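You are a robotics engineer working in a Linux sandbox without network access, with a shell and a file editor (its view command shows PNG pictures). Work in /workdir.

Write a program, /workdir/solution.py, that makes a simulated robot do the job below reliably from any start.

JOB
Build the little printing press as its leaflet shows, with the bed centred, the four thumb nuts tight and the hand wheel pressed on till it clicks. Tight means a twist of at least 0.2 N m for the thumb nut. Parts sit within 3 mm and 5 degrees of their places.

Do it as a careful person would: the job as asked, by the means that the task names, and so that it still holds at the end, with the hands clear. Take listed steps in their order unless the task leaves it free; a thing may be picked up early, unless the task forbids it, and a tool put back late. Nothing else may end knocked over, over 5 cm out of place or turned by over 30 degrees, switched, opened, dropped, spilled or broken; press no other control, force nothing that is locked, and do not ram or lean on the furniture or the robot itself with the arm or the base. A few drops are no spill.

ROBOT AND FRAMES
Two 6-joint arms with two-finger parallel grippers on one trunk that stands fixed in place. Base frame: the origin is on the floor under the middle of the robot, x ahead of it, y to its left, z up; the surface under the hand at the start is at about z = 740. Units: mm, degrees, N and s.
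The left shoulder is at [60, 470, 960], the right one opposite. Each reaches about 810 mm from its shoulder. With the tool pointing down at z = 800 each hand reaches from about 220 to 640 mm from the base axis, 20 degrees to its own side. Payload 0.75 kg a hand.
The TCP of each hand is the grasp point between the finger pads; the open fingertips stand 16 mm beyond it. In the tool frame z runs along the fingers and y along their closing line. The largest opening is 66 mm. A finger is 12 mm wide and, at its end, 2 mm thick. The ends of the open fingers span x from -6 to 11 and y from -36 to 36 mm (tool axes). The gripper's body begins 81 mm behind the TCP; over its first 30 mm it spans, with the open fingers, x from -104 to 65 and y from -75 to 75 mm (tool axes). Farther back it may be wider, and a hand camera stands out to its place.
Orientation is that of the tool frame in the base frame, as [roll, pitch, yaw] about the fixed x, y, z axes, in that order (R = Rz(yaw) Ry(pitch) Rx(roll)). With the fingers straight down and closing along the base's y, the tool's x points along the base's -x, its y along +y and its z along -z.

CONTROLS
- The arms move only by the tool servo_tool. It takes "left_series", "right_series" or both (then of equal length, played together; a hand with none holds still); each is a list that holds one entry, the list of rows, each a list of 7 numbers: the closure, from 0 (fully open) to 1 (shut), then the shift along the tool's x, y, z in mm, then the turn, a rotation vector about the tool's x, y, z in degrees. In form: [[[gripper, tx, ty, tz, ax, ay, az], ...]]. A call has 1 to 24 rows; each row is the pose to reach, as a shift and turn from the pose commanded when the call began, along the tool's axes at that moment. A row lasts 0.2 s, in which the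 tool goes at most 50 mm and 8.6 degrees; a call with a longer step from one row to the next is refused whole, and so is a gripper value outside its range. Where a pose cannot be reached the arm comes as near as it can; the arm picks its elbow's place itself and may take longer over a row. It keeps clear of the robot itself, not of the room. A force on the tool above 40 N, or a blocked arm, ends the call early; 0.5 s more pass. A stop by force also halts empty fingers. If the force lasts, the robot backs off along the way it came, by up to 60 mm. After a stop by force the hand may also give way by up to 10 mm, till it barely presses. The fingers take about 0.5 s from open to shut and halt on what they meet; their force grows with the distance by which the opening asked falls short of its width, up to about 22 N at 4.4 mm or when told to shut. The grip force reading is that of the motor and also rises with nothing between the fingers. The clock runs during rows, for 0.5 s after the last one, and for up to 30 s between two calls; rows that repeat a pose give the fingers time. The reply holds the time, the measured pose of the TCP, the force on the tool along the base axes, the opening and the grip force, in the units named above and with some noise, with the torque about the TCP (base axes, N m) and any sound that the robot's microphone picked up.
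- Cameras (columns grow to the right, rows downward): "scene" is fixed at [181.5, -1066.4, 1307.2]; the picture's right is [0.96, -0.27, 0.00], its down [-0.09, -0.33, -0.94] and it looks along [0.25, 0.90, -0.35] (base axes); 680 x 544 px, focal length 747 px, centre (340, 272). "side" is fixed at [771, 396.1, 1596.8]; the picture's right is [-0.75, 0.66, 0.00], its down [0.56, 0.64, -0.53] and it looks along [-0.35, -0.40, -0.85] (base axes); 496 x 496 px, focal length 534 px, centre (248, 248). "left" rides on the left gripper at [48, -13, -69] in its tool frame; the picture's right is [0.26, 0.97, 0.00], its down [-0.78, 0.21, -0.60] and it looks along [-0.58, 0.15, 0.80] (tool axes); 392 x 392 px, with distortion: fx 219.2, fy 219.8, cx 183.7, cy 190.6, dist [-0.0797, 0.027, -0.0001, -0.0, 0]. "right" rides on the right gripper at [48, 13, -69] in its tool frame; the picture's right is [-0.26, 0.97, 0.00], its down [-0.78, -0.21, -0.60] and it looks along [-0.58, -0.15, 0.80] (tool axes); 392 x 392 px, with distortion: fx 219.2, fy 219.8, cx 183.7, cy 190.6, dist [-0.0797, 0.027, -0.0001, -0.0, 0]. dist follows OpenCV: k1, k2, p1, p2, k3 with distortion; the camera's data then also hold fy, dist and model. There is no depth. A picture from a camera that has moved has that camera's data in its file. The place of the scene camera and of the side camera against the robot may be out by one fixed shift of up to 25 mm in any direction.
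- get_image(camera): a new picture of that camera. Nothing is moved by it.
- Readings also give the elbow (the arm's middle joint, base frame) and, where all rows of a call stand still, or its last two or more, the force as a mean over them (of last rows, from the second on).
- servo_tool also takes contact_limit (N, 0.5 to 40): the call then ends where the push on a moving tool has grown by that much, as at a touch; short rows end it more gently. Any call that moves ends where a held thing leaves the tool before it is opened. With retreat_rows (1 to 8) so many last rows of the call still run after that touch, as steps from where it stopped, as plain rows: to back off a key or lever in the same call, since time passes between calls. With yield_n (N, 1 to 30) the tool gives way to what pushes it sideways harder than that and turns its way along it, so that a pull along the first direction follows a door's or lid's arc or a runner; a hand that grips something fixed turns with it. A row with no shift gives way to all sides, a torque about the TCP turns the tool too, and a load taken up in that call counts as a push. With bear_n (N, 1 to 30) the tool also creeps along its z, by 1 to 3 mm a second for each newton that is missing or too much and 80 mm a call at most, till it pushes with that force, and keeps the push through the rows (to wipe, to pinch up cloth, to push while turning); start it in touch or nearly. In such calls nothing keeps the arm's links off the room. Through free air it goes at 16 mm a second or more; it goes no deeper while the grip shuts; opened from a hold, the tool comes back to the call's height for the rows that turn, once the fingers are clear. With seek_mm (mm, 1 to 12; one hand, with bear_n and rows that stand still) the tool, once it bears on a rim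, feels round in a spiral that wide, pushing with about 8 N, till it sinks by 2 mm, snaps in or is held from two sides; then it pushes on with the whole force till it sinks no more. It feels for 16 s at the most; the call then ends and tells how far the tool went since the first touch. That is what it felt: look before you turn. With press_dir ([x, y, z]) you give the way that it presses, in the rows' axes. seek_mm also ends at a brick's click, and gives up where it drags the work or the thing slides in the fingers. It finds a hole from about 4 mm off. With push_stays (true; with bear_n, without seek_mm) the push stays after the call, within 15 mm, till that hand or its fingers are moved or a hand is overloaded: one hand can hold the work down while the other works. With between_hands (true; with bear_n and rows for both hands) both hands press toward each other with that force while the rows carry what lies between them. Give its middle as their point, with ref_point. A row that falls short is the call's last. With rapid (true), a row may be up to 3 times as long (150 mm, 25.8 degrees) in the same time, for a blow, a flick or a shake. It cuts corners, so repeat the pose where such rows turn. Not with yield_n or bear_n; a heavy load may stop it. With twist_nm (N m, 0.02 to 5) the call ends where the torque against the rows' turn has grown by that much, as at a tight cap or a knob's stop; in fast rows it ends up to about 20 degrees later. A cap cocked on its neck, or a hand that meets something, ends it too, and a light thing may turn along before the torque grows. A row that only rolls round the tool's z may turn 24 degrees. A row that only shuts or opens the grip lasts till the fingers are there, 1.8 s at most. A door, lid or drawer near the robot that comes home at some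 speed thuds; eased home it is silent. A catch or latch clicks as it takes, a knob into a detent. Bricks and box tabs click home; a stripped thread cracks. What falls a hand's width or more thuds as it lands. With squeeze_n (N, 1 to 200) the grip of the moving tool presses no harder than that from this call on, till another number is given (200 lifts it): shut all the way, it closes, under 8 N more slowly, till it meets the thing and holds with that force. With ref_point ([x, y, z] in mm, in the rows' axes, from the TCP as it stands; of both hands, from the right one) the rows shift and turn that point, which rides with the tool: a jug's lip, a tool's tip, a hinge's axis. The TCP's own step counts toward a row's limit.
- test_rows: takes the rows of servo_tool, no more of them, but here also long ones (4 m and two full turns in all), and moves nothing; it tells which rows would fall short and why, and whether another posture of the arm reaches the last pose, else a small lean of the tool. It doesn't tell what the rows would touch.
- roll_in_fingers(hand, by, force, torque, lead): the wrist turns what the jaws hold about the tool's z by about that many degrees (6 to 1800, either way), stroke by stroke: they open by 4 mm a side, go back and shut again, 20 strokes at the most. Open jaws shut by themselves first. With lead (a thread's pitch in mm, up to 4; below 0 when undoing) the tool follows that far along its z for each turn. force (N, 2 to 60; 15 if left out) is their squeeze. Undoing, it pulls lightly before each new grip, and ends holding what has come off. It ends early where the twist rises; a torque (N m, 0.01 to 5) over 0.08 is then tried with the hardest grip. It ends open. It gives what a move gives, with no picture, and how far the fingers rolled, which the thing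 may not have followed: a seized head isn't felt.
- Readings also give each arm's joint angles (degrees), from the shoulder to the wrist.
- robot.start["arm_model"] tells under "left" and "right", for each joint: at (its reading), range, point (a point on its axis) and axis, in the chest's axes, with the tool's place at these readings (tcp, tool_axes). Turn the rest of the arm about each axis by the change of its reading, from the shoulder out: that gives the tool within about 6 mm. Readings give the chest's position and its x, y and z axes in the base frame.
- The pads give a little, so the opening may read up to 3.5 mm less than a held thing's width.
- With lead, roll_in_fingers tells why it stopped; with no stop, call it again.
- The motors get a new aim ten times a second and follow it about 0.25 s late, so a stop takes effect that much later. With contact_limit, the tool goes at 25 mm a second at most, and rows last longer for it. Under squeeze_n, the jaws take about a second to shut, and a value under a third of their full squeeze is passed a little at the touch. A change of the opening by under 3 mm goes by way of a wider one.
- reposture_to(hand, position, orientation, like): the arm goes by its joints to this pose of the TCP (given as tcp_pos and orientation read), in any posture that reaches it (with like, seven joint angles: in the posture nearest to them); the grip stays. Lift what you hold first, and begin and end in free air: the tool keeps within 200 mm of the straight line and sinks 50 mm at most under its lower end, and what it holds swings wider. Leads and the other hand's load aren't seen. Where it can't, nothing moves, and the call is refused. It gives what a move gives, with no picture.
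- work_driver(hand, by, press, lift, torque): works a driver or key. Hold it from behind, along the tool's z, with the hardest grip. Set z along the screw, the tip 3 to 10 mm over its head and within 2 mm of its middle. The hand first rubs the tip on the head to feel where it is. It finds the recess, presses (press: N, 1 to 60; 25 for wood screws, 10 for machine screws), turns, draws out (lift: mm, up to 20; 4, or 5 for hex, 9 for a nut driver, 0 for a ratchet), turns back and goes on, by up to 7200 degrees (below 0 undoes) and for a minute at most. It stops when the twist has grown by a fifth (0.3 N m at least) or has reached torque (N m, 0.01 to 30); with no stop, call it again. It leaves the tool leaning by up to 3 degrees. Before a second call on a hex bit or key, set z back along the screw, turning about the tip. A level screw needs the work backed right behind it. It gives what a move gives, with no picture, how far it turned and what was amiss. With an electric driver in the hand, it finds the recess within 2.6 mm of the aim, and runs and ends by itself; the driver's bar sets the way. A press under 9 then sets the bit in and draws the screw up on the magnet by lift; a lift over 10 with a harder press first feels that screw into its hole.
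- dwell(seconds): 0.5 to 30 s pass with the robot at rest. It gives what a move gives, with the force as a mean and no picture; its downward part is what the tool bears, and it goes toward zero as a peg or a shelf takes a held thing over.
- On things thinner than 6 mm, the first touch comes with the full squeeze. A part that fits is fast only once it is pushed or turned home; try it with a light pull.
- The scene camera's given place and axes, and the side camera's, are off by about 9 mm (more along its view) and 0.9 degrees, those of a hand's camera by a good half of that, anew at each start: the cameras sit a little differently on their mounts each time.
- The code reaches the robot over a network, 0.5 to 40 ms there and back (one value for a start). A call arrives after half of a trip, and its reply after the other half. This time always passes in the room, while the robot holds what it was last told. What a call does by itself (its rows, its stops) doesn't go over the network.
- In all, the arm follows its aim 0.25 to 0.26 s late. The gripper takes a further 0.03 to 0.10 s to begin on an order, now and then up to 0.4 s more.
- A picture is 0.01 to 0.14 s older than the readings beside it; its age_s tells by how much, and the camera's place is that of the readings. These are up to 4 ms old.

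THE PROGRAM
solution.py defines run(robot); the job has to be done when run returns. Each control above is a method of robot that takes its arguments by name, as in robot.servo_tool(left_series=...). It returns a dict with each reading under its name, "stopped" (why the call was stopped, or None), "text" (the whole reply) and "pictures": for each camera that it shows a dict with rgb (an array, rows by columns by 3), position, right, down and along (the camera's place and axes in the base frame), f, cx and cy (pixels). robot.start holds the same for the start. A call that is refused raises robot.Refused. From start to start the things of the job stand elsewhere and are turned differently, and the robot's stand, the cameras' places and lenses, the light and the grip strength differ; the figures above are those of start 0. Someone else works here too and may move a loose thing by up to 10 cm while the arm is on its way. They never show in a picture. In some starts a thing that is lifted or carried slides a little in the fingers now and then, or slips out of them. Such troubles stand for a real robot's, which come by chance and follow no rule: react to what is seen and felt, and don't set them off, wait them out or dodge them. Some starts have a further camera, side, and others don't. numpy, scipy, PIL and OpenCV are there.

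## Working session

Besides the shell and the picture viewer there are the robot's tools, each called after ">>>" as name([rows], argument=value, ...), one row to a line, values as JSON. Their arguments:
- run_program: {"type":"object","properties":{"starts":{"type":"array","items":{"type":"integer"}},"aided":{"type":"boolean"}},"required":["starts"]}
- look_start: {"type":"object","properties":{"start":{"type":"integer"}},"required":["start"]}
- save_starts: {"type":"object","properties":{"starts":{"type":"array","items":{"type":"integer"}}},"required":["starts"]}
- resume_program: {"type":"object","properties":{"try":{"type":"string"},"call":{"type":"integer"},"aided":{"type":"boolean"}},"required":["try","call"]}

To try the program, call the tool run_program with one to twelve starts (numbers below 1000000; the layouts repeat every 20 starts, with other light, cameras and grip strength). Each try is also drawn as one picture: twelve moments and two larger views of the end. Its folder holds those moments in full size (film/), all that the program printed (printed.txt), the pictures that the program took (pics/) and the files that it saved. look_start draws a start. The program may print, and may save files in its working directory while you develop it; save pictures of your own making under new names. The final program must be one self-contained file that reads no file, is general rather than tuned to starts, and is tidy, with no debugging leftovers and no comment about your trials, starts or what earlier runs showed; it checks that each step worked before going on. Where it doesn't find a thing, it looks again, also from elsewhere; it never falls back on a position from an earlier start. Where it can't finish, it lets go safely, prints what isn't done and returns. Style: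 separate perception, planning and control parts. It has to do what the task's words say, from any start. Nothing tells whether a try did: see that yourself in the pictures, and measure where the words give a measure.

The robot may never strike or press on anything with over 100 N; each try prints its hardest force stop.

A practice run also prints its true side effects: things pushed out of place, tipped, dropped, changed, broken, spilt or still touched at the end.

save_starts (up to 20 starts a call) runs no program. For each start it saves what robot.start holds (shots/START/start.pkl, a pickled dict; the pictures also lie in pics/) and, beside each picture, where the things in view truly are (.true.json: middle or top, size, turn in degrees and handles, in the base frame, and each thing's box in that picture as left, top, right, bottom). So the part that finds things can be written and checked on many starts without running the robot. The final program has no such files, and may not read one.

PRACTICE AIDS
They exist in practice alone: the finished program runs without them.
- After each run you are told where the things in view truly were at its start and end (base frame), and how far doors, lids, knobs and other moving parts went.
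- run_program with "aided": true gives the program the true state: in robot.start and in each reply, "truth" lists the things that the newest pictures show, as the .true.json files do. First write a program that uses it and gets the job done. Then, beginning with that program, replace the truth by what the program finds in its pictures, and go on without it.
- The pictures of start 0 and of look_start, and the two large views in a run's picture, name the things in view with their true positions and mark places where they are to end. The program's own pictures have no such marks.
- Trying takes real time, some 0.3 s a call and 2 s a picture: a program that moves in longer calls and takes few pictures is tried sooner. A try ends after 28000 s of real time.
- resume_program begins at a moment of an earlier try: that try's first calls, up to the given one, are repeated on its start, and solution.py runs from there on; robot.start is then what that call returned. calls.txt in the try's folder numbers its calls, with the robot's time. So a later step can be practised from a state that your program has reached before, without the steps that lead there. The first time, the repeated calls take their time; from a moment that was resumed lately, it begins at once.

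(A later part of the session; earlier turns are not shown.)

View /workdir/v/a.png

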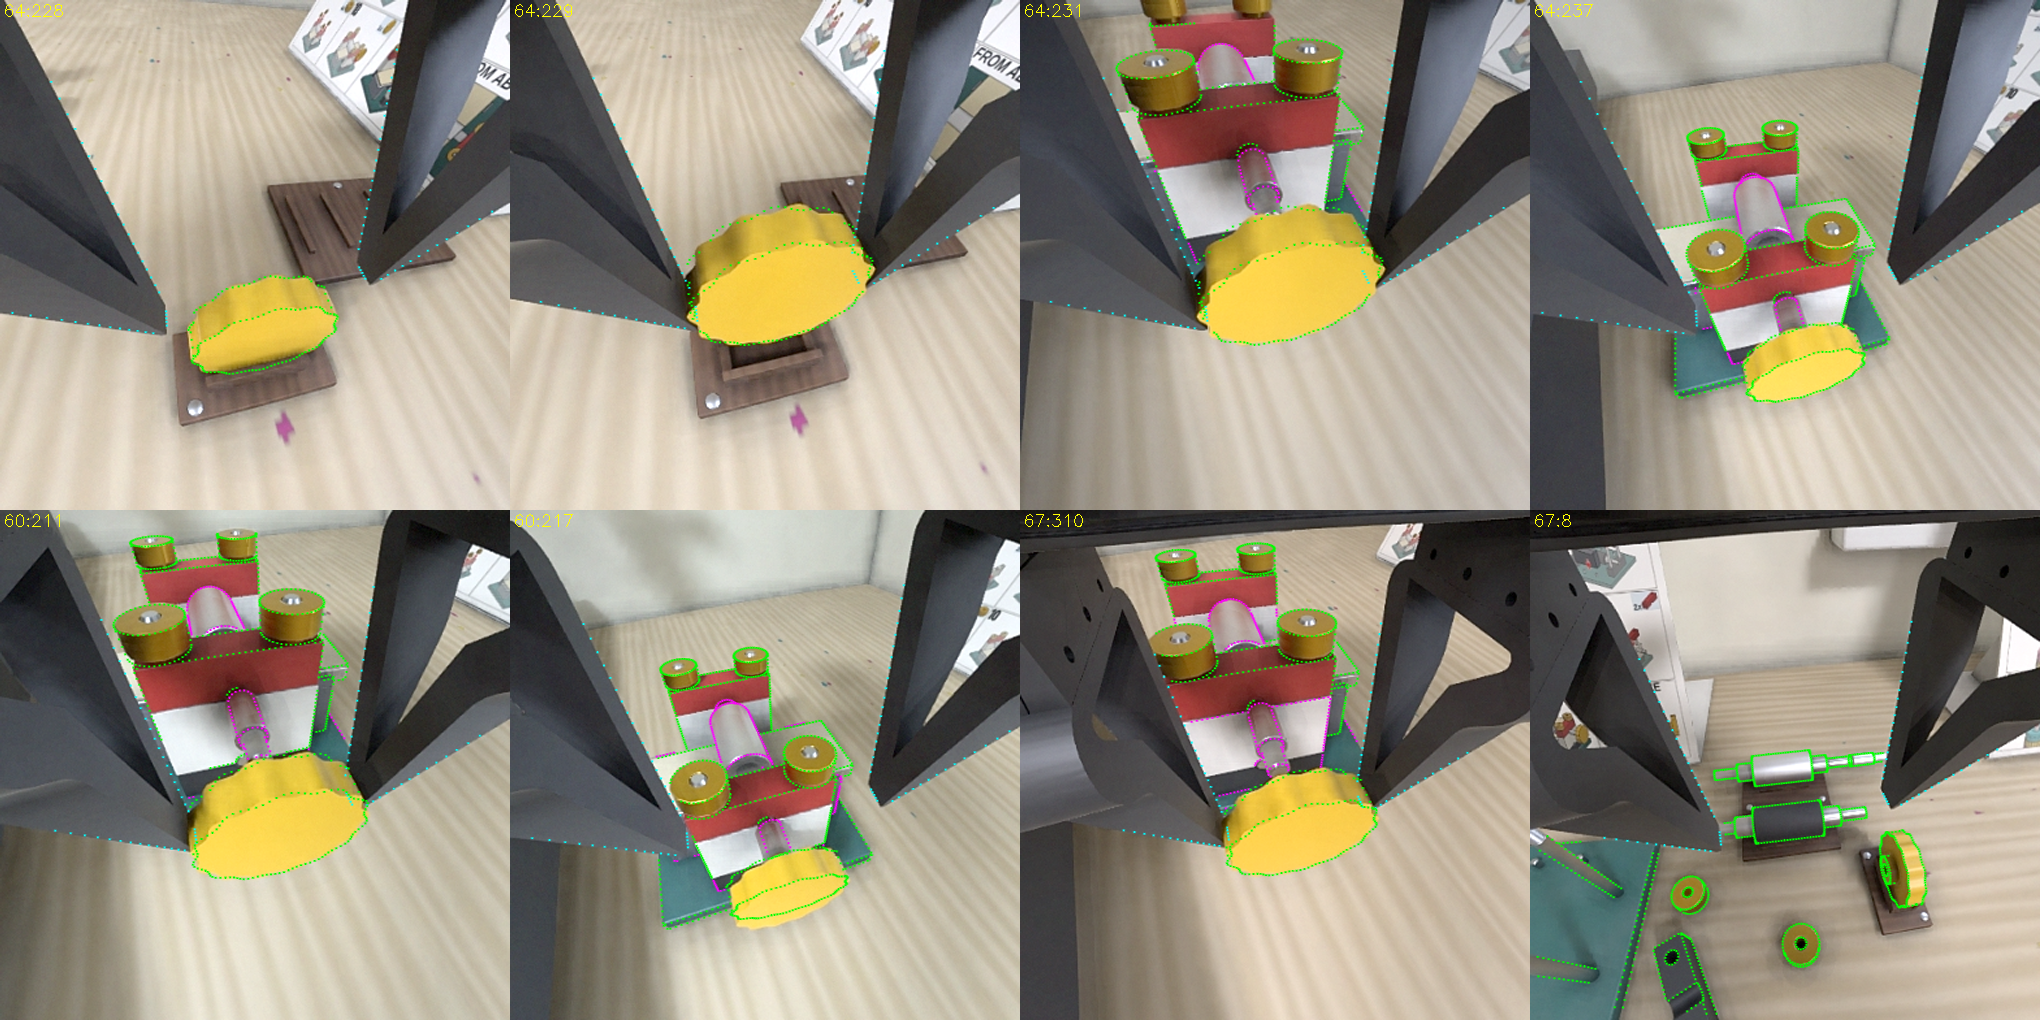

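```bash
cd /workdir && wc -l src/*.py && cat src/d_arm.py
```

```text
   434 src/a_core.py
   582 src/b_vision.py
   234 src/c_plan.py
   181 src/d_arm.py
   359 src/e_hand.py
   281 src/f_job.py
    66 src/y_rec.py
  2137 total


# ======================================================================================================
# Control: the arms
# ======================================================================================================

class Rig:
    """Both arms: it plays their commands as rows, and every reply updates both."""

    def __init__(self, robot, linkages):
        self.robot, self.reply = robot, robot.start
        self.arms = {hand: Arm(self, linkages[hand]) for hand in HANDS}

    def call(self, control, **arguments):
        try:
            self.reply = getattr(self.robot, control)(**arguments)
        except self.robot.Refused as refusal:
            raise Trouble(f"a call was refused: {refusal}") from refusal
        for arm in self.arms.values():
            arm.linkage.read(self.reply)
        return self.reply

    def play(self, commands, **options):
        """Plays each given arm's commanded joint angles, all in step; returns why they stopped, if they did."""
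        arms = list(commands)
        steps, i = list(np.stack([[arm.command, *commands[arm]] for arm in arms], 1)), 1
        while i < len(steps):
            if max(arm.span(a, b) for arm, a, b in zip(arms, steps[i - 1], steps[i])) > 46:
                steps.insert(i, (steps[i - 1] + steps[i]) / 2)
            else:
                i += 1
        for first in range(1, len(steps), 24):
            batch = np.array(steps[first:first + 24])
            stopped = self.send({arm: (arm.rows(batch[:, i]), batch[-1, i]) for i, arm in enumerate(arms)}, **options)
            if stopped:
                return stopped
        return None

    def send(self, moves, **options):
        """Sends each given arm's rows, which end at the commanded joint angles given with them."""
        reply = self.call("servo_tool", **options, **{arm.hand + "_series": [rows] for arm, (rows, _) in moves.items()})
        for arm, (_, command) in moves.items():
            arm.command = command
            if "commanded pose is now" in reply["text"] or arm.hand + " hand out of reach" in reply["text"]:
                arm.command, arm.sense = arm.angles, np.zeros(6)
        if any(arm.held and (arm.linkage.width < arm.held - 6 or "left the tool" in reply["text"]) for arm in moves):
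            raise Trouble("a part slipped out of the fingers")
        return reply["stopped"] or ("out of reach" if "hand out of reach" in reply["text"] else None)


class Arm:
    """Moves a soft arm in joint space, leading each joint by the play that its friction leaves."""

    PLAY = np.array([0.2, 0.82, 0.33, 0.18, 0.18, 0.15])         # a command leads its joint by this much either way,
    DRIFT = np.array([0.06, 0.2, 0.33, 0.26, 0.23, 0.21])        # about a bias that changes with the posture
    JERK = np.array([0.04, 0.1, 0.08, 0.05, 0.04, 0.04])
    STIFFNESS = np.array([1.05, 4, 4, 0.17, 0.65, 0.14])         # N m for a degree

    def __init__(self, rig, linkage):
        self.rig, self.linkage, self.hand = rig, linkage, linkage.hand
        self.command = self.angles
        self.bias, self.doubt = np.array([0, -0.45, 0, 0, 0, 0]), self.DRIFT ** 2
        self.sense = np.zeros(6)
        self.closure, self.held = 0.0, None                      # held is the width of what the fingers carry

    @property
    def angles(self):
        return self.linkage.angles

    @property
    def tool(self):
        return self.linkage.true_tool(self.angles)

    def span(self, start, end):
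        """The length of a move between two postures, with turns counted as lengths."""
        change = offset(self.linkage.links(start)[0], self.linkage.links(end)[0])
        return max(np.linalg.norm(change[:3]), 5.5 * np.linalg.norm(change[3:]))

    def rows(self, commands):
        origin = self.linkage.links(self.command)[0]
        return [[self.closure, *offset(origin, self.linkage.links(command)[0]).tolist()] for command in commands]

    def reach(self, target, near=None):
        angles = self.linkage.solve(target, self.angles if near is None else near)
        if angles is None:
            raise Trouble(f"the {self.hand} arm cannot reach {target[:3, 3].round()}")
        return angles

    def lead(self, path):
        """The commands that draw the joints through these readings; a joint is not reversed for a trifle."""
        here, command, commands = self.angles, self.command, []
        for goal in path:
            moving = np.abs(goal - here) > np.where((goal - here) * self.sense < 0, 1.5 * self.JERK, 0.025)
            self.sense = np.where(moving, np.sign(goal - here), self.sense)
            command = np.where(moving, goal + self.bias + self.sense * self.PLAY, command)
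            here = np.where(moving, goal, here)
            commands.append(command)
        return commands

    def follow(self, path, free=True, **options):
        """Goes through these readings. In free air, what the joints fall short by corrects their bias."""
        before, commands = self.angles, self.lead(path)
        moved = (np.array(commands) != self.command).any(0)
        stopped = self.rig.play({self: commands}, **options)
        self.doubt = self.doubt + self.DRIFT ** 2 * min(np.linalg.norm(self.angles - before) / 60 + 0.06, 1)
        if free and not stopped:
            stuck = np.abs(self.angles - before) < 0.05
            short = self.command - self.angles - self.bias - self.sense * self.PLAY + stuck * self.sense * self.JERK
            gain = moved * self.doubt / (self.doubt + 0.15 ** 2)
            self.bias = (self.bias + gain * short.clip(-0.8, 0.8)).clip(-2, 2)
            self.doubt = self.doubt * (1 - gain)
        return stopped

    def sweep(self, waypoints, speed=30.0):
        """Goes through joint-space waypoints, easing in and out."""
        knots = np.array([self.angles, *waypoints])
        marks = np.cumsum([0] + [self.span(a, b) + 1e-6 for a, b in zip(knots, knots[1:])])
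        count = int(marks[-1] / speed) + 3
        pace = np.minimum(np.arange(1, count + 1), np.arange(count, 0, -1)).clip(None, 2.5) ** 1.5
        stations = np.cumsum(pace) / pace.sum() * marks[-1]
        stopped = self.follow(np.array([np.interp(stations, marks, joint) for joint in knots.T]).T)
        if stopped:
            raise Trouble(f"the {self.hand} arm was stopped on its way: {stopped}")

    def through(self, targets):
        path = [self.angles]
        for target in targets:
            path.append(self.reach(target, path[-1]))
        return path[1:]

    def line(self, target, step=10.0, free=True, **options):
        """Goes straight to a pose of the true tool."""
        start, count = self.tool, int(self.span(self.angles, self.reach(target)) / step) + 1
        poses = [nudged(start, share * offset(start, target)) for share in np.linspace(0, 1, count + 1)[1:]]
        return self.follow(self.through(poses), free, **options)

    def effect(self, point):
        """The shift of a point of the tool and its turn, in base axes, for a degree of each joint."""
        effect = self.linkage.jacobian(self.angles)
        effect[:3] += np.cross(effect[3:].T, self.tool[:3, :3] @ point).T * RAD
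        return effect

    def straining(self, force, point):
        """The command that makes a point of the tool push with a force (base axes) where it is."""
        twists = force @ self.effect(point)[:3] / RAD / 1000 / self.STIFFNESS
        self.sense = np.sign(twists) * (np.abs(twists) > self.JERK)
        return self.angles + self.bias + self.sense * self.PLAY + twists

    def settle(self, target, slack, point=(0, 0, 0), tries=4):
        """Trims the joints that help most till a point of the tool is within slack (base axes) of its aim."""
        weights = 1 / np.array(slack, float)
        for attempt in range(tries + 1):
            tool = self.tool
            miss = weights * np.r_[apply(target, point) - apply(tool, point), rotvec(target @ inverse(tool))]
            if np.abs(miss).max() < 1 or attempt == tries:
                return np.abs(miss).max()
            effect = self.effect(point) * weights[:, None]
            choices = []
            for used in list(itertools.product((0, 1), repeat=6))[1:]:
                step = np.linalg.lstsq(effect * used, miss, rcond=1e-9)[0]
                risk = self.JERK * used * np.where(step * self.sense > 0, 1, 2)
                choices.append((((miss - effect @ step) ** 2).sum() + ((effect * risk) ** 2).sum(), tuple(step)))
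            if self.follow([self.angles + min(choices)[1]]):
                return np.inf

    @property
    def twist(self):
        """How far the wrist is rolled about the tool's z: clockwise, as seen from behind the hand."""
        return -SIDE[self.hand] * self.angles[5]

    def roll(self, twist, step=22.0, **options):
        """Rolls the wrist alone."""
        command = np.r_[self.command[:5], -SIDE[self.hand] * twist]
        turn = twist + SIDE[self.hand] * self.command[5]
        turns = np.linspace(0, turn, int(abs(turn) / step) + 2)[1:]
        self.sense[5] = np.sign(command[5] - self.command[5])
        return self.rig.send({self: ([[self.closure, 0, 0, 0, 0, 0, float(turn)] for turn in turns], command)}, **options)

    def grip(self, width, **options):
        self.closure, self.held = float(np.clip(1 - width / OPENING, 0, 1)), None
        return self.rig.play({self: [self.command]}, **options)
```

```bash
cd /workdir && cat src/e_hand.py
```

```text
# ======================================================================================================
# Control: looking, taking and putting
# ======================================================================================================

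# Hand poses (x, y, z, yaw, pitch) from which the left camera sees its half of the table; the right mirrors them.
VIEWS = ((340, 110, 930, -15, -5), (450, 110, 930, -20, 0), (545, 150, 905, -8, 5), (550, 260, 915, 0, 0),
         (480, 310, 920, 0, -5), (340, 300, 930, 0, -10))
MORE_VIEWS = ((260, 40, 950, -20, -10), (400, 20, 930, -50, 5), (250, 200, 930, 0, -15), (520, 420, 920, 10, 0),
              (380, 430, 930, 10, -5), (230, 360, 930, 0, -15), (600, 200, 880, -15, 18))
PARK = (230, 380, 980, 0, 10)
SLIP = (4, 0.2, 4, 0.4, 6, 0.4)                 # how a held part may have moved, in the tool's axes
UNGUIDED = ("black roller", "bed", "silver roller")       # nothing leads these to their places
THREAD_PITCH, WRIST_END = 1.25, 165
TIGHT = 0.32                                    # N m as read: the twist asked for, and the wrist's own friction
PECKS = [(0, 0), (0, 0)] + [(r * np.cos(a), r * np.sin(a)) for r, n in ((1.3, 5), (2.6, 9))
                            for a in np.linspace(0, 2 * np.pi, n, endpoint=False)]


def mirrored(hand, x, y, z, yaw, pitch):
    return pose((x, SIDE[hand] * y, z), downward(SIDE[hand] * yaw, pitch))


def other(hand):
    return HANDS[hand == "left"]


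def nearest_hands(place):
    return HANDS if place[1] > 0 else HANDS[::-1]


class Worker:
    """The skills that the leaflet's steps are made of."""

    def __init__(self, robot):
        self.scene = Scene(robot.start)
        self.planner = Planner(self.scene)
        self.rig = Rig(robot, self.scene.linkages)
        self.arms = self.rig.arms
        self.parked = dict.fromkeys(HANDS, False)
        self.asides = {hand: np.zeros(2) for hand in HANDS}     # how far off the studs have been found

    @property
    def base(self):
        return self.scene.find("base")[0]

    def load(self, hand):
        return next((thing for thing in self.scene.things if thing.holder == hand), None)

    def look(self, hand, doubted=None):
        doubted, load = dict(doubted or {}), self.load(hand)
        if load:
            doubted[load] = outer_spreads(load.local, *SLIP)
            self.scene.loosen(load, doubted[load] / 100)
        return self.scene.observe(hand, self.rig.robot.get_image(camera=hand)["pictures"][hand], doubted)

    def lose(self, thing):
        """Notes that a thing has fallen, somewhere below where it was."""
        frame = self.scene.frame(thing)
        note("DROPPED", thing, frame[:3, 3])
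        self.scene.put(thing, None, pose((*frame[:2, 3], TABLE + STANDING[thing.kind]), frame[:3, :3]), np.eye(6))
        thing.lost = True

    def park(self, hand):
        if not self.parked[hand]:
            self.arms[hand].sweep(self.planner.route(hand, mirrored(hand, *PARK), self.load(hand)), 40)
            self.parked[hand] = True

    def travel(self, hand, target, alone=True, lowest=TABLE):
        if alone:
            self.park(other(hand))
        self.parked[hand] = False
        self.arms[hand].sweep(self.planner.route(hand, target, self.load(hand), lowest))

    def rise(self, hand, height):
        arm = self.arms[hand]
        way = Z if self.load(hand) else exit_way(arm.tool)
        arm.line(self.planner.within_reach(hand, shifted(arm.tool, way * height)), free=False)

    def survey(self):
        for hand in HANDS:
            for view in VIEWS:
                self.travel(hand, mirrored(hand, *view))
                self.look(hand)

    def search(self, kind):
        """Looks till all of a kind are known: where a picture hints at one, where one last was, then everywhere."""
        scene, tried = self.scene, []
        lasts = [scene.frame(thing)[:3, 3] for thing in scene.strayed(kind)]
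        views = [(hand, mirrored(hand, *view)) for hand in HANDS for view in MORE_VIEWS + VIEWS]
        if lasts:
            views.sort(key=lambda view: np.linalg.norm(apply(view[1], (-25, 0, 150))[:2] - lasts[0][:2]))
        while views and kind in scene.missing():
            hints = [place for _, hinted, place in sorted(scene.hints, key=lambda hint: -hint[0]) if hinted == kind]
            places = [place for place in hints + lasts if all(np.linalg.norm((place - old)[:2]) > 30 for old in tried)]
            if places and len(tried) < 8:
                tried.append(places[0])
                tour = [(hand, tool) for hand in nearest_hands(places[0]) for tool in self.planner.lookouts(hand, places[0])][:3]
            else:
                tour = [views.pop(0)]
            for hand, tool in tour:
                if kind in scene.missing():
                    self.peer(hand, tool)

    def peer(self, hand, tool):
        self.arms[hand].closure = 0.0
        try:
            self.travel(hand, tool, lowest=890)
        except Trouble:
            return
        self.look(hand)

    def sight_base(self, hand):
        """Looks at the base, from other places too if it is not where it was; tells whether it has stayed."""
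        start, before = self.arms[hand].tool, self.scene.frame(self.base)
        for shift in ((0, 0, 0), (0, 0, 0), (-40, 50, 30), (-40, -50, 30), (40, 50, 30), (40, -50, 30)):
            if any(shift):
                self.travel(hand, shifted(start, shift), lowest=900)
            self.look(hand)
            if self.base.fit or sum(bool(thing.fit and thing.fit.convincing(0.14)) for thing in self.scene.riders(self.base)) > 1:
                return not any(shift) and np.abs(offset(before, self.scene.frame(self.base))).max() < 6
            self.base.lost = True
        raise Trouble("the base is not where it was")

    def take(self, hand, thing, goals, final=False):
        """Grips a thing by a grasp that suits one of the goals; returns the frame at which it is to be put."""
        arm, scene = self.arms[hand], self.scene
        for _ in range(4):
            plan, expected = self.planner.transfer(hand, thing, goals, final), scene.frame(thing)
            if plan is None:
                raise Trouble(f"the {hand} hand has no grasp for the {thing}")
            grasp, tool = plan.grasp, plan.turn @ plan.grasp.tool
            arm.closure = 0.0
            way = exit_way(expected @ tool)
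            self.travel(hand, shifted(expected @ tool, way * 55))
            self.look(hand)
            if not thing.fit:
                (thing.holder or thing).lost = True
                raise Trouble(f"the {thing} is not where it was")
            if np.abs(offset(expected, scene.frame(thing))).max() < 8:
                break
        arm.closure = max(1 - (grasp.width + 2 * grasp.room) / OPENING, 0)
        arm.line(shifted(scene.frame(thing) @ tool, way * 26))
        self.look(hand)
        target, slack = scene.frame(thing) @ tool, min(1.5, grasp.room / 3)
        arm.settle(shifted(target, way * 24), (slack, slack, 4, 2, 2, 2), tries=2)
        arm.line(target, 5)
        arm.settle(target, (1.5, 1.5, 1.2, 2, 2, 2), tries=2)
        arm.grip(0, squeeze_n=200)
        note("pick", hand, thing, scene.frame(thing)[:3, 3], "tilt", round(np.degrees(np.arccos(-target[2, 2]))), grasp.width, arm.linkage.width, self.rig.reply["clock"])
        if not grasp.width - 5 < arm.linkage.width < grasp.width + 3.5:
            thing.lost = thing.holder is None
            raise Trouble(f"the fingers did not close on the {thing}")
        local = inverse(arm.tool) @ scene.frame(thing) @ plan.turn
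        local[:3, :3] = rot(np.cross(local[:3, :3] @ grasp.tool[:3, 1], Y) / RAD) @ local[:3, :3]
        local[1, 3] = inverse(grasp.tool)[1, 3]
        scene.put(thing, hand, local, outer_spreads(local, 2, 0.3, 1.5, 0.5, 2, 0.5))
        thing.grasp, arm.held = grasp, arm.linkage.width
        return plan.goal

    def pick(self, hand, thing, goals, final=False):
        goal = self.take(hand, thing, goals, final)
        self.rise(hand, 35)
        self.look(hand)
        return goal

    def release(self, hand, thing, holder, local, cov):
        """Lets go of a thing that stands at a pose in its new holder, and draws the hand up."""
        self.arms[hand].grip(thing.grasp.width + 2 * HOLDS[thing.kind].ease)
        self.scene.put(thing, holder, local, cov)
        self.rise(hand, 40)

    def set_down(self, hand, thing, frame):
        """Stands the held thing on the table."""
        arm, scene = self.arms[hand], self.scene
        self.travel(hand, shifted(frame, Z * 35) @ inverse(thing.local))
        self.look(hand)
        arm.line(shifted(frame, Z * 8) @ inverse(thing.local))
        arm.settle(shifted(frame, Z * 6) @ inverse(thing.local), (6, 6, 2, 2, 2, 6), thing.local[:3, 3], 2)
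        arm.line(shifted(frame, Z * -1.5) @ inverse(thing.local), 3, free=False)
        frame = pose((*scene.frame(thing)[:2, 3], frame[2, 3]), frame[:3, :3])
        self.release(hand, thing, None, frame, outer_spreads(frame, 3, 3, 0.2, 0.2, 0.2, 3))
        self.look(hand)

    def shift(self, thing, hands, wish, avoid=()):
        """Moves a loose thing to a free place near the wished-for one, and stands it upright there. One that cannot be
        righted in one go is stood on its end, or else moved as it lies. Tells whether any of this could be done."""
        planner, up = self.planner, self.scene.frame(thing)[2, :3]
        lies = [AXES] + [lie for lie in [max(LIES[thing.kind], key=lambda lie: lie[2] @ up)] if lie is not AXES]
        if thing.kind in BLOCKS and abs(up[1]) < 0.7 and len(lies) > 1:
            lies.insert(1, rot(ON_END))
        for (stage, lie), hand in itertools.product(enumerate(lies), hands):
            for frames in planner.free_places(hand, thing, lie, wish, avoid):
                if stage and planner.transfer(hand, thing, frames):
                    goals = planner.free_places(hand, thing, lies[stage - 1], frames[0][:2, 3], avoid)[0]
                    frames = [frame for frame in frames if planner.transfer(hand, thing, goals, frame=frame)]
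                elif stage:
                    continue
                if frames and planner.transfer(hand, thing, frames):
                    self.set_down(hand, thing, self.pick(hand, thing, frames))
                    return True
        return False

    def aim(self, thing, seat, height, aside=(0, 0)):
        """The tool's pose that brings the held thing to a height on its way into its seat."""
        return self.scene.frame(self.base) @ shifted(seat.local, seat.way @ (*aside, height)) @ inverse(thing.local)

    def astray(self, thing, seat):
        """A thing's shift and turn from its seat, in the axes of its way in."""
        frame = inverse(self.scene.frame(self.base)) @ self.scene.frame(thing)
        return np.r_[(frame[:3, 3] - seat.local[:3, 3]) @ seat.way, rotvec(frame @ inverse(seat.local)) @ seat.way]

    def approach(self, hand, thing, seat):
        """Brings the held thing to the start of its way in, with the base in sight."""
        for _ in range(3):
            self.travel(hand, shifted(self.aim(thing, seat, seat.entry + 12), Z * seat.drop))
            if self.sight_base(hand):
                break
        self.arms[hand].line(self.aim(thing, seat, seat.entry + 12))
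        self.look(hand)

    def hover(self, hand, thing, seat, aside):
        """Lines the held thing up just short of its first touch."""
        arm, along = self.arms[hand], self.scene.frame(self.base)[:3, :3] @ seat.way[:, 2]
        foot = apply(thing.local, seat.way[:, 2] @ seat.local[:3, :3] * -min(STANDING[thing.kind], 20))
        arm.line(self.aim(thing, seat, seat.entry + 6, aside), 3)
        arm.settle(self.aim(thing, seat, seat.entry + 3.5, aside), (*(0.5 + np.abs(along)), 1, 1, 0.7), foot)

    def insert(self, hand, thing, seat, height):
        """Feels for the way in, and slides the thing along it to a height short of its seat."""
        self.approach(hand, thing, seat)
        on_studs = thing.kind in ("saddle", "spacer", "clamp", "nut")
        for peck in PECKS:
            aside = np.multiply(peck, thing.kind not in UNGUIDED) + self.asides[hand] * on_studs
            self.hover(hand, thing, seat, aside)
            note("peck", thing, np.round(aside, 1), self.astray(thing, seat))
            if self.slide(hand, thing, seat, height, aside):
                self.asides[hand] += on_studs * 0.4 * (self.astray(thing, seat)[:2].clip(-1.5, 1.5) - self.asides[hand])
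                return
            self.arms[hand].line(self.aim(thing, seat, seat.entry + 14, aside), 5, free=False)
            self.look(hand)
        raise Trouble(f"the {thing} does not go in")

    def slide(self, hand, thing, seat, height, aside):
        """Slides the thing in, easing it past the ledge where a stud's thread ends; false if it does not enter."""
        arm, lag, catches = self.arms[hand], None, 0
        ledge = THREAD_END + STANDING[thing.kind] - seat.local[2, 3]
        goal = seat.entry - 1.5
        while catches < 12:
            arm.line(self.aim(thing, seat, goal - (lag or 0), aside), 4, free=False)
            *astray, level = self.astray(thing, seat)[:3]
            note("   slide", round(goal, 1), lag and round(lag, 1), self.astray(thing, seat), self.rig.reply[hand + "_force"])
            caught = lag is not None and level > goal + 2.2
            if level < height + (3.5 if caught else 0.3):
                return thing.kind not in UNGUIDED or np.abs(astray).max() < 1.8
            if caught and level > seat.entry - 4.5:
                return False
            if caught:
                catches += 1
                aside = np.array(PECKS[catches]) * 0.7 - 0.4 * np.array(astray)
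                arm.line(self.aim(thing, seat, level + 7, aside), 3, free=False)
                goal = level - 4.5
                continue
            lag = np.clip((lag or 0) + level - goal, -1, 3.5)
            aside = aside - 0.6 * np.array(astray) if thing.kind in UNGUIDED else (aside + astray) / 2 if level < ledge - 2.5 else aside
            stride = 4.5 if level > seat.entry - 4.5 else 20
            goal = max(min(height - 1, level - 4), level - stride, min(ledge, level) - 4.5 if level > ledge - 2 else -np.inf)
        raise Trouble(f"the {thing} sticks on its way in")

    def around(self, hand, nut, height, aside=0.0):
        """The tool's pose, upright and rolled as it is, with the fingers about a nut or that much above it."""
        axes = self.arms[hand].tool[:3, :3]
        axes = rot(np.cross(axes[:, 2], -Z) / RAD) @ axes
        return pose(self.scene.frame(nut)[:3, 3] + Z * (height + HOLDS["nut"].tip) - axes @ (aside, 0, TIP[2]), axes)

    def regrip(self, hand, nut, twist, aside):
        """Opens the fingers, rolls the wrist back, and takes a nut on its stud anew."""
        arm = self.arms[hand]
        arm.grip(42)
        arm.roll(twist)
        self.look(hand)
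        target = self.around(hand, nut, -0.3, aside)
        if arm.tool[2, 3] > target[2, 3] + 6:
            arm.line(target, 6)
        arm.settle(target, (1.2, 1.2, 1.4, 1.5, 1.5, 20), TIP, 3)
        arm.grip(0, squeeze_n=200)
        if not 21 < arm.linkage.width < 29:
            if not nut.fit and arm.linkage.width < 12:
                self.lose(nut)
            raise Trouble("the fingers did not close on the nut")

    def stroke(self, hand, nut, seat):
        """Turns a nut as far as the wrist goes, slowly where its seat may be near; tells whether it met resistance."""
        arm = self.arms[hand]
        start = arm.twist
        clear = start + (self.astray(nut, seat)[2] - 3.6) / THREAD_PITCH * 360
        stopped = clear > start + 30 and arm.roll(min(clear, WRIST_END), twist_nm=0.2)
        while not stopped and arm.twist < WRIST_END - 8:
            stopped = arm.roll(min(arm.twist + 180, WRIST_END), 8, twist_nm=0.15)
        nut.local = shifted(nut.local, Z * (start - arm.twist) / 360 * THREAD_PITCH)
        self.scene.loosen(nut, spreads(0, 0, 0.5, 0, 0, 0))
        self.scene.loosen(self.base, spreads(0.5, 0.5, 0, 0, 0, 0.3) * (16 if stopped else 1))
        note("   stroke", round(start), round(arm.twist), self.astray(nut, seat)[:3], self.rig.reply[hand + "_moment"][2], arm.linkage.width, (stopped or "")[:60])
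        return bool(stopped)

    def wring(self, hand):
        """Turns a seated nut on by a few degrees at a time; returns the greatest twist that it took."""
        arm, twists = self.arms[hand], []
        for twist in arm.twist + np.arange(3, 22, 3):
            arm.roll(twist, 1.5)
            twists.append(self.rig.reply[hand + "_moment"][2])
            if twists[-1] > TIGHT + 0.08:
                break
        note("   wring", twists, self.rig.reply.get("heard"))
        arm.roll(arm.twist)
        self.scene.loosen(self.base, spreads(2, 2, 0, 0, 0, 1.5))
        return max(twists)

    def screw_down(self, hand, nut, seat):
        """Runs a nut down its stud stroke by stroke, and tightens it."""
        arm, seated, tries = self.arms[hand], False, 0
        if np.linalg.norm(apply(arm.tool, TIP) - self.scene.frame(nut)[:3, 3]) > 50:
            place = self.scene.frame(nut)[:3, 3]
            self.travel(hand, pose(place + Z * 60, downward(heading(place - arm.linkage.shoulder) / 2)))
            self.sight_base(hand)
        for _ in range(18):
            self.regrip(hand, nut, -30 if seated else -WRIST_END, 2.5 if seated else 1)
            if not seated:
                seated = self.stroke(hand, nut, seat)
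                continue
            twist, tries = self.wring(hand), tries + 1
            if twist > TIGHT - 0.02 * (tries - 1):
                arm.grip(42)
                self.rise(hand, 40)
                self.look(hand)
                note("tight", twist, self.astray(nut, seat), self.rig.reply["clock"])
                if self.astray(nut, seat)[2] > 4.5:
                    raise Trouble("a nut binds before it is down")
                return
            seated = twist > 0.2
        raise Trouble("a nut does not get tight")

    def press_on(self, hand, wheel, seat):
        """Presses the wheel on, harder and harder till it clicks, and then draws the roller back to its middle."""
        arm, way = self.arms[hand], -self.scene.frame(self.base)[:3, :3] @ seat.way[:, 2]
        for force in range(4, 32, 3):
            self.rig.play({arm: [arm.straining(way * force, wheel.local[:3, 3])] * 3})
            clicked = "click" in str(self.rig.reply.get("heard"))
            note("   press", force, self.astray(wheel, seat), self.rig.reply[hand + "_force"], self.rig.reply.get("heard"))
            if clicked or self.astray(wheel, seat)[2] < -9:
                break
        self.rig.play({arm: [arm.straining(way * 0, wheel.local[:3, 3])] * 2})
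        self.scene.loosen(self.base, spreads(4, 4, 0, 0, 0, 2))
        self.look(hand)
        note("pressed", self.astray(wheel, seat))
        if not clicked:
            raise Trouble("the wheel does not click home")
        arm.settle(self.aim(wheel, seat, 0), (1, 1, 2, 3, 3, 3), wheel.local[:3, 3], 2)
```

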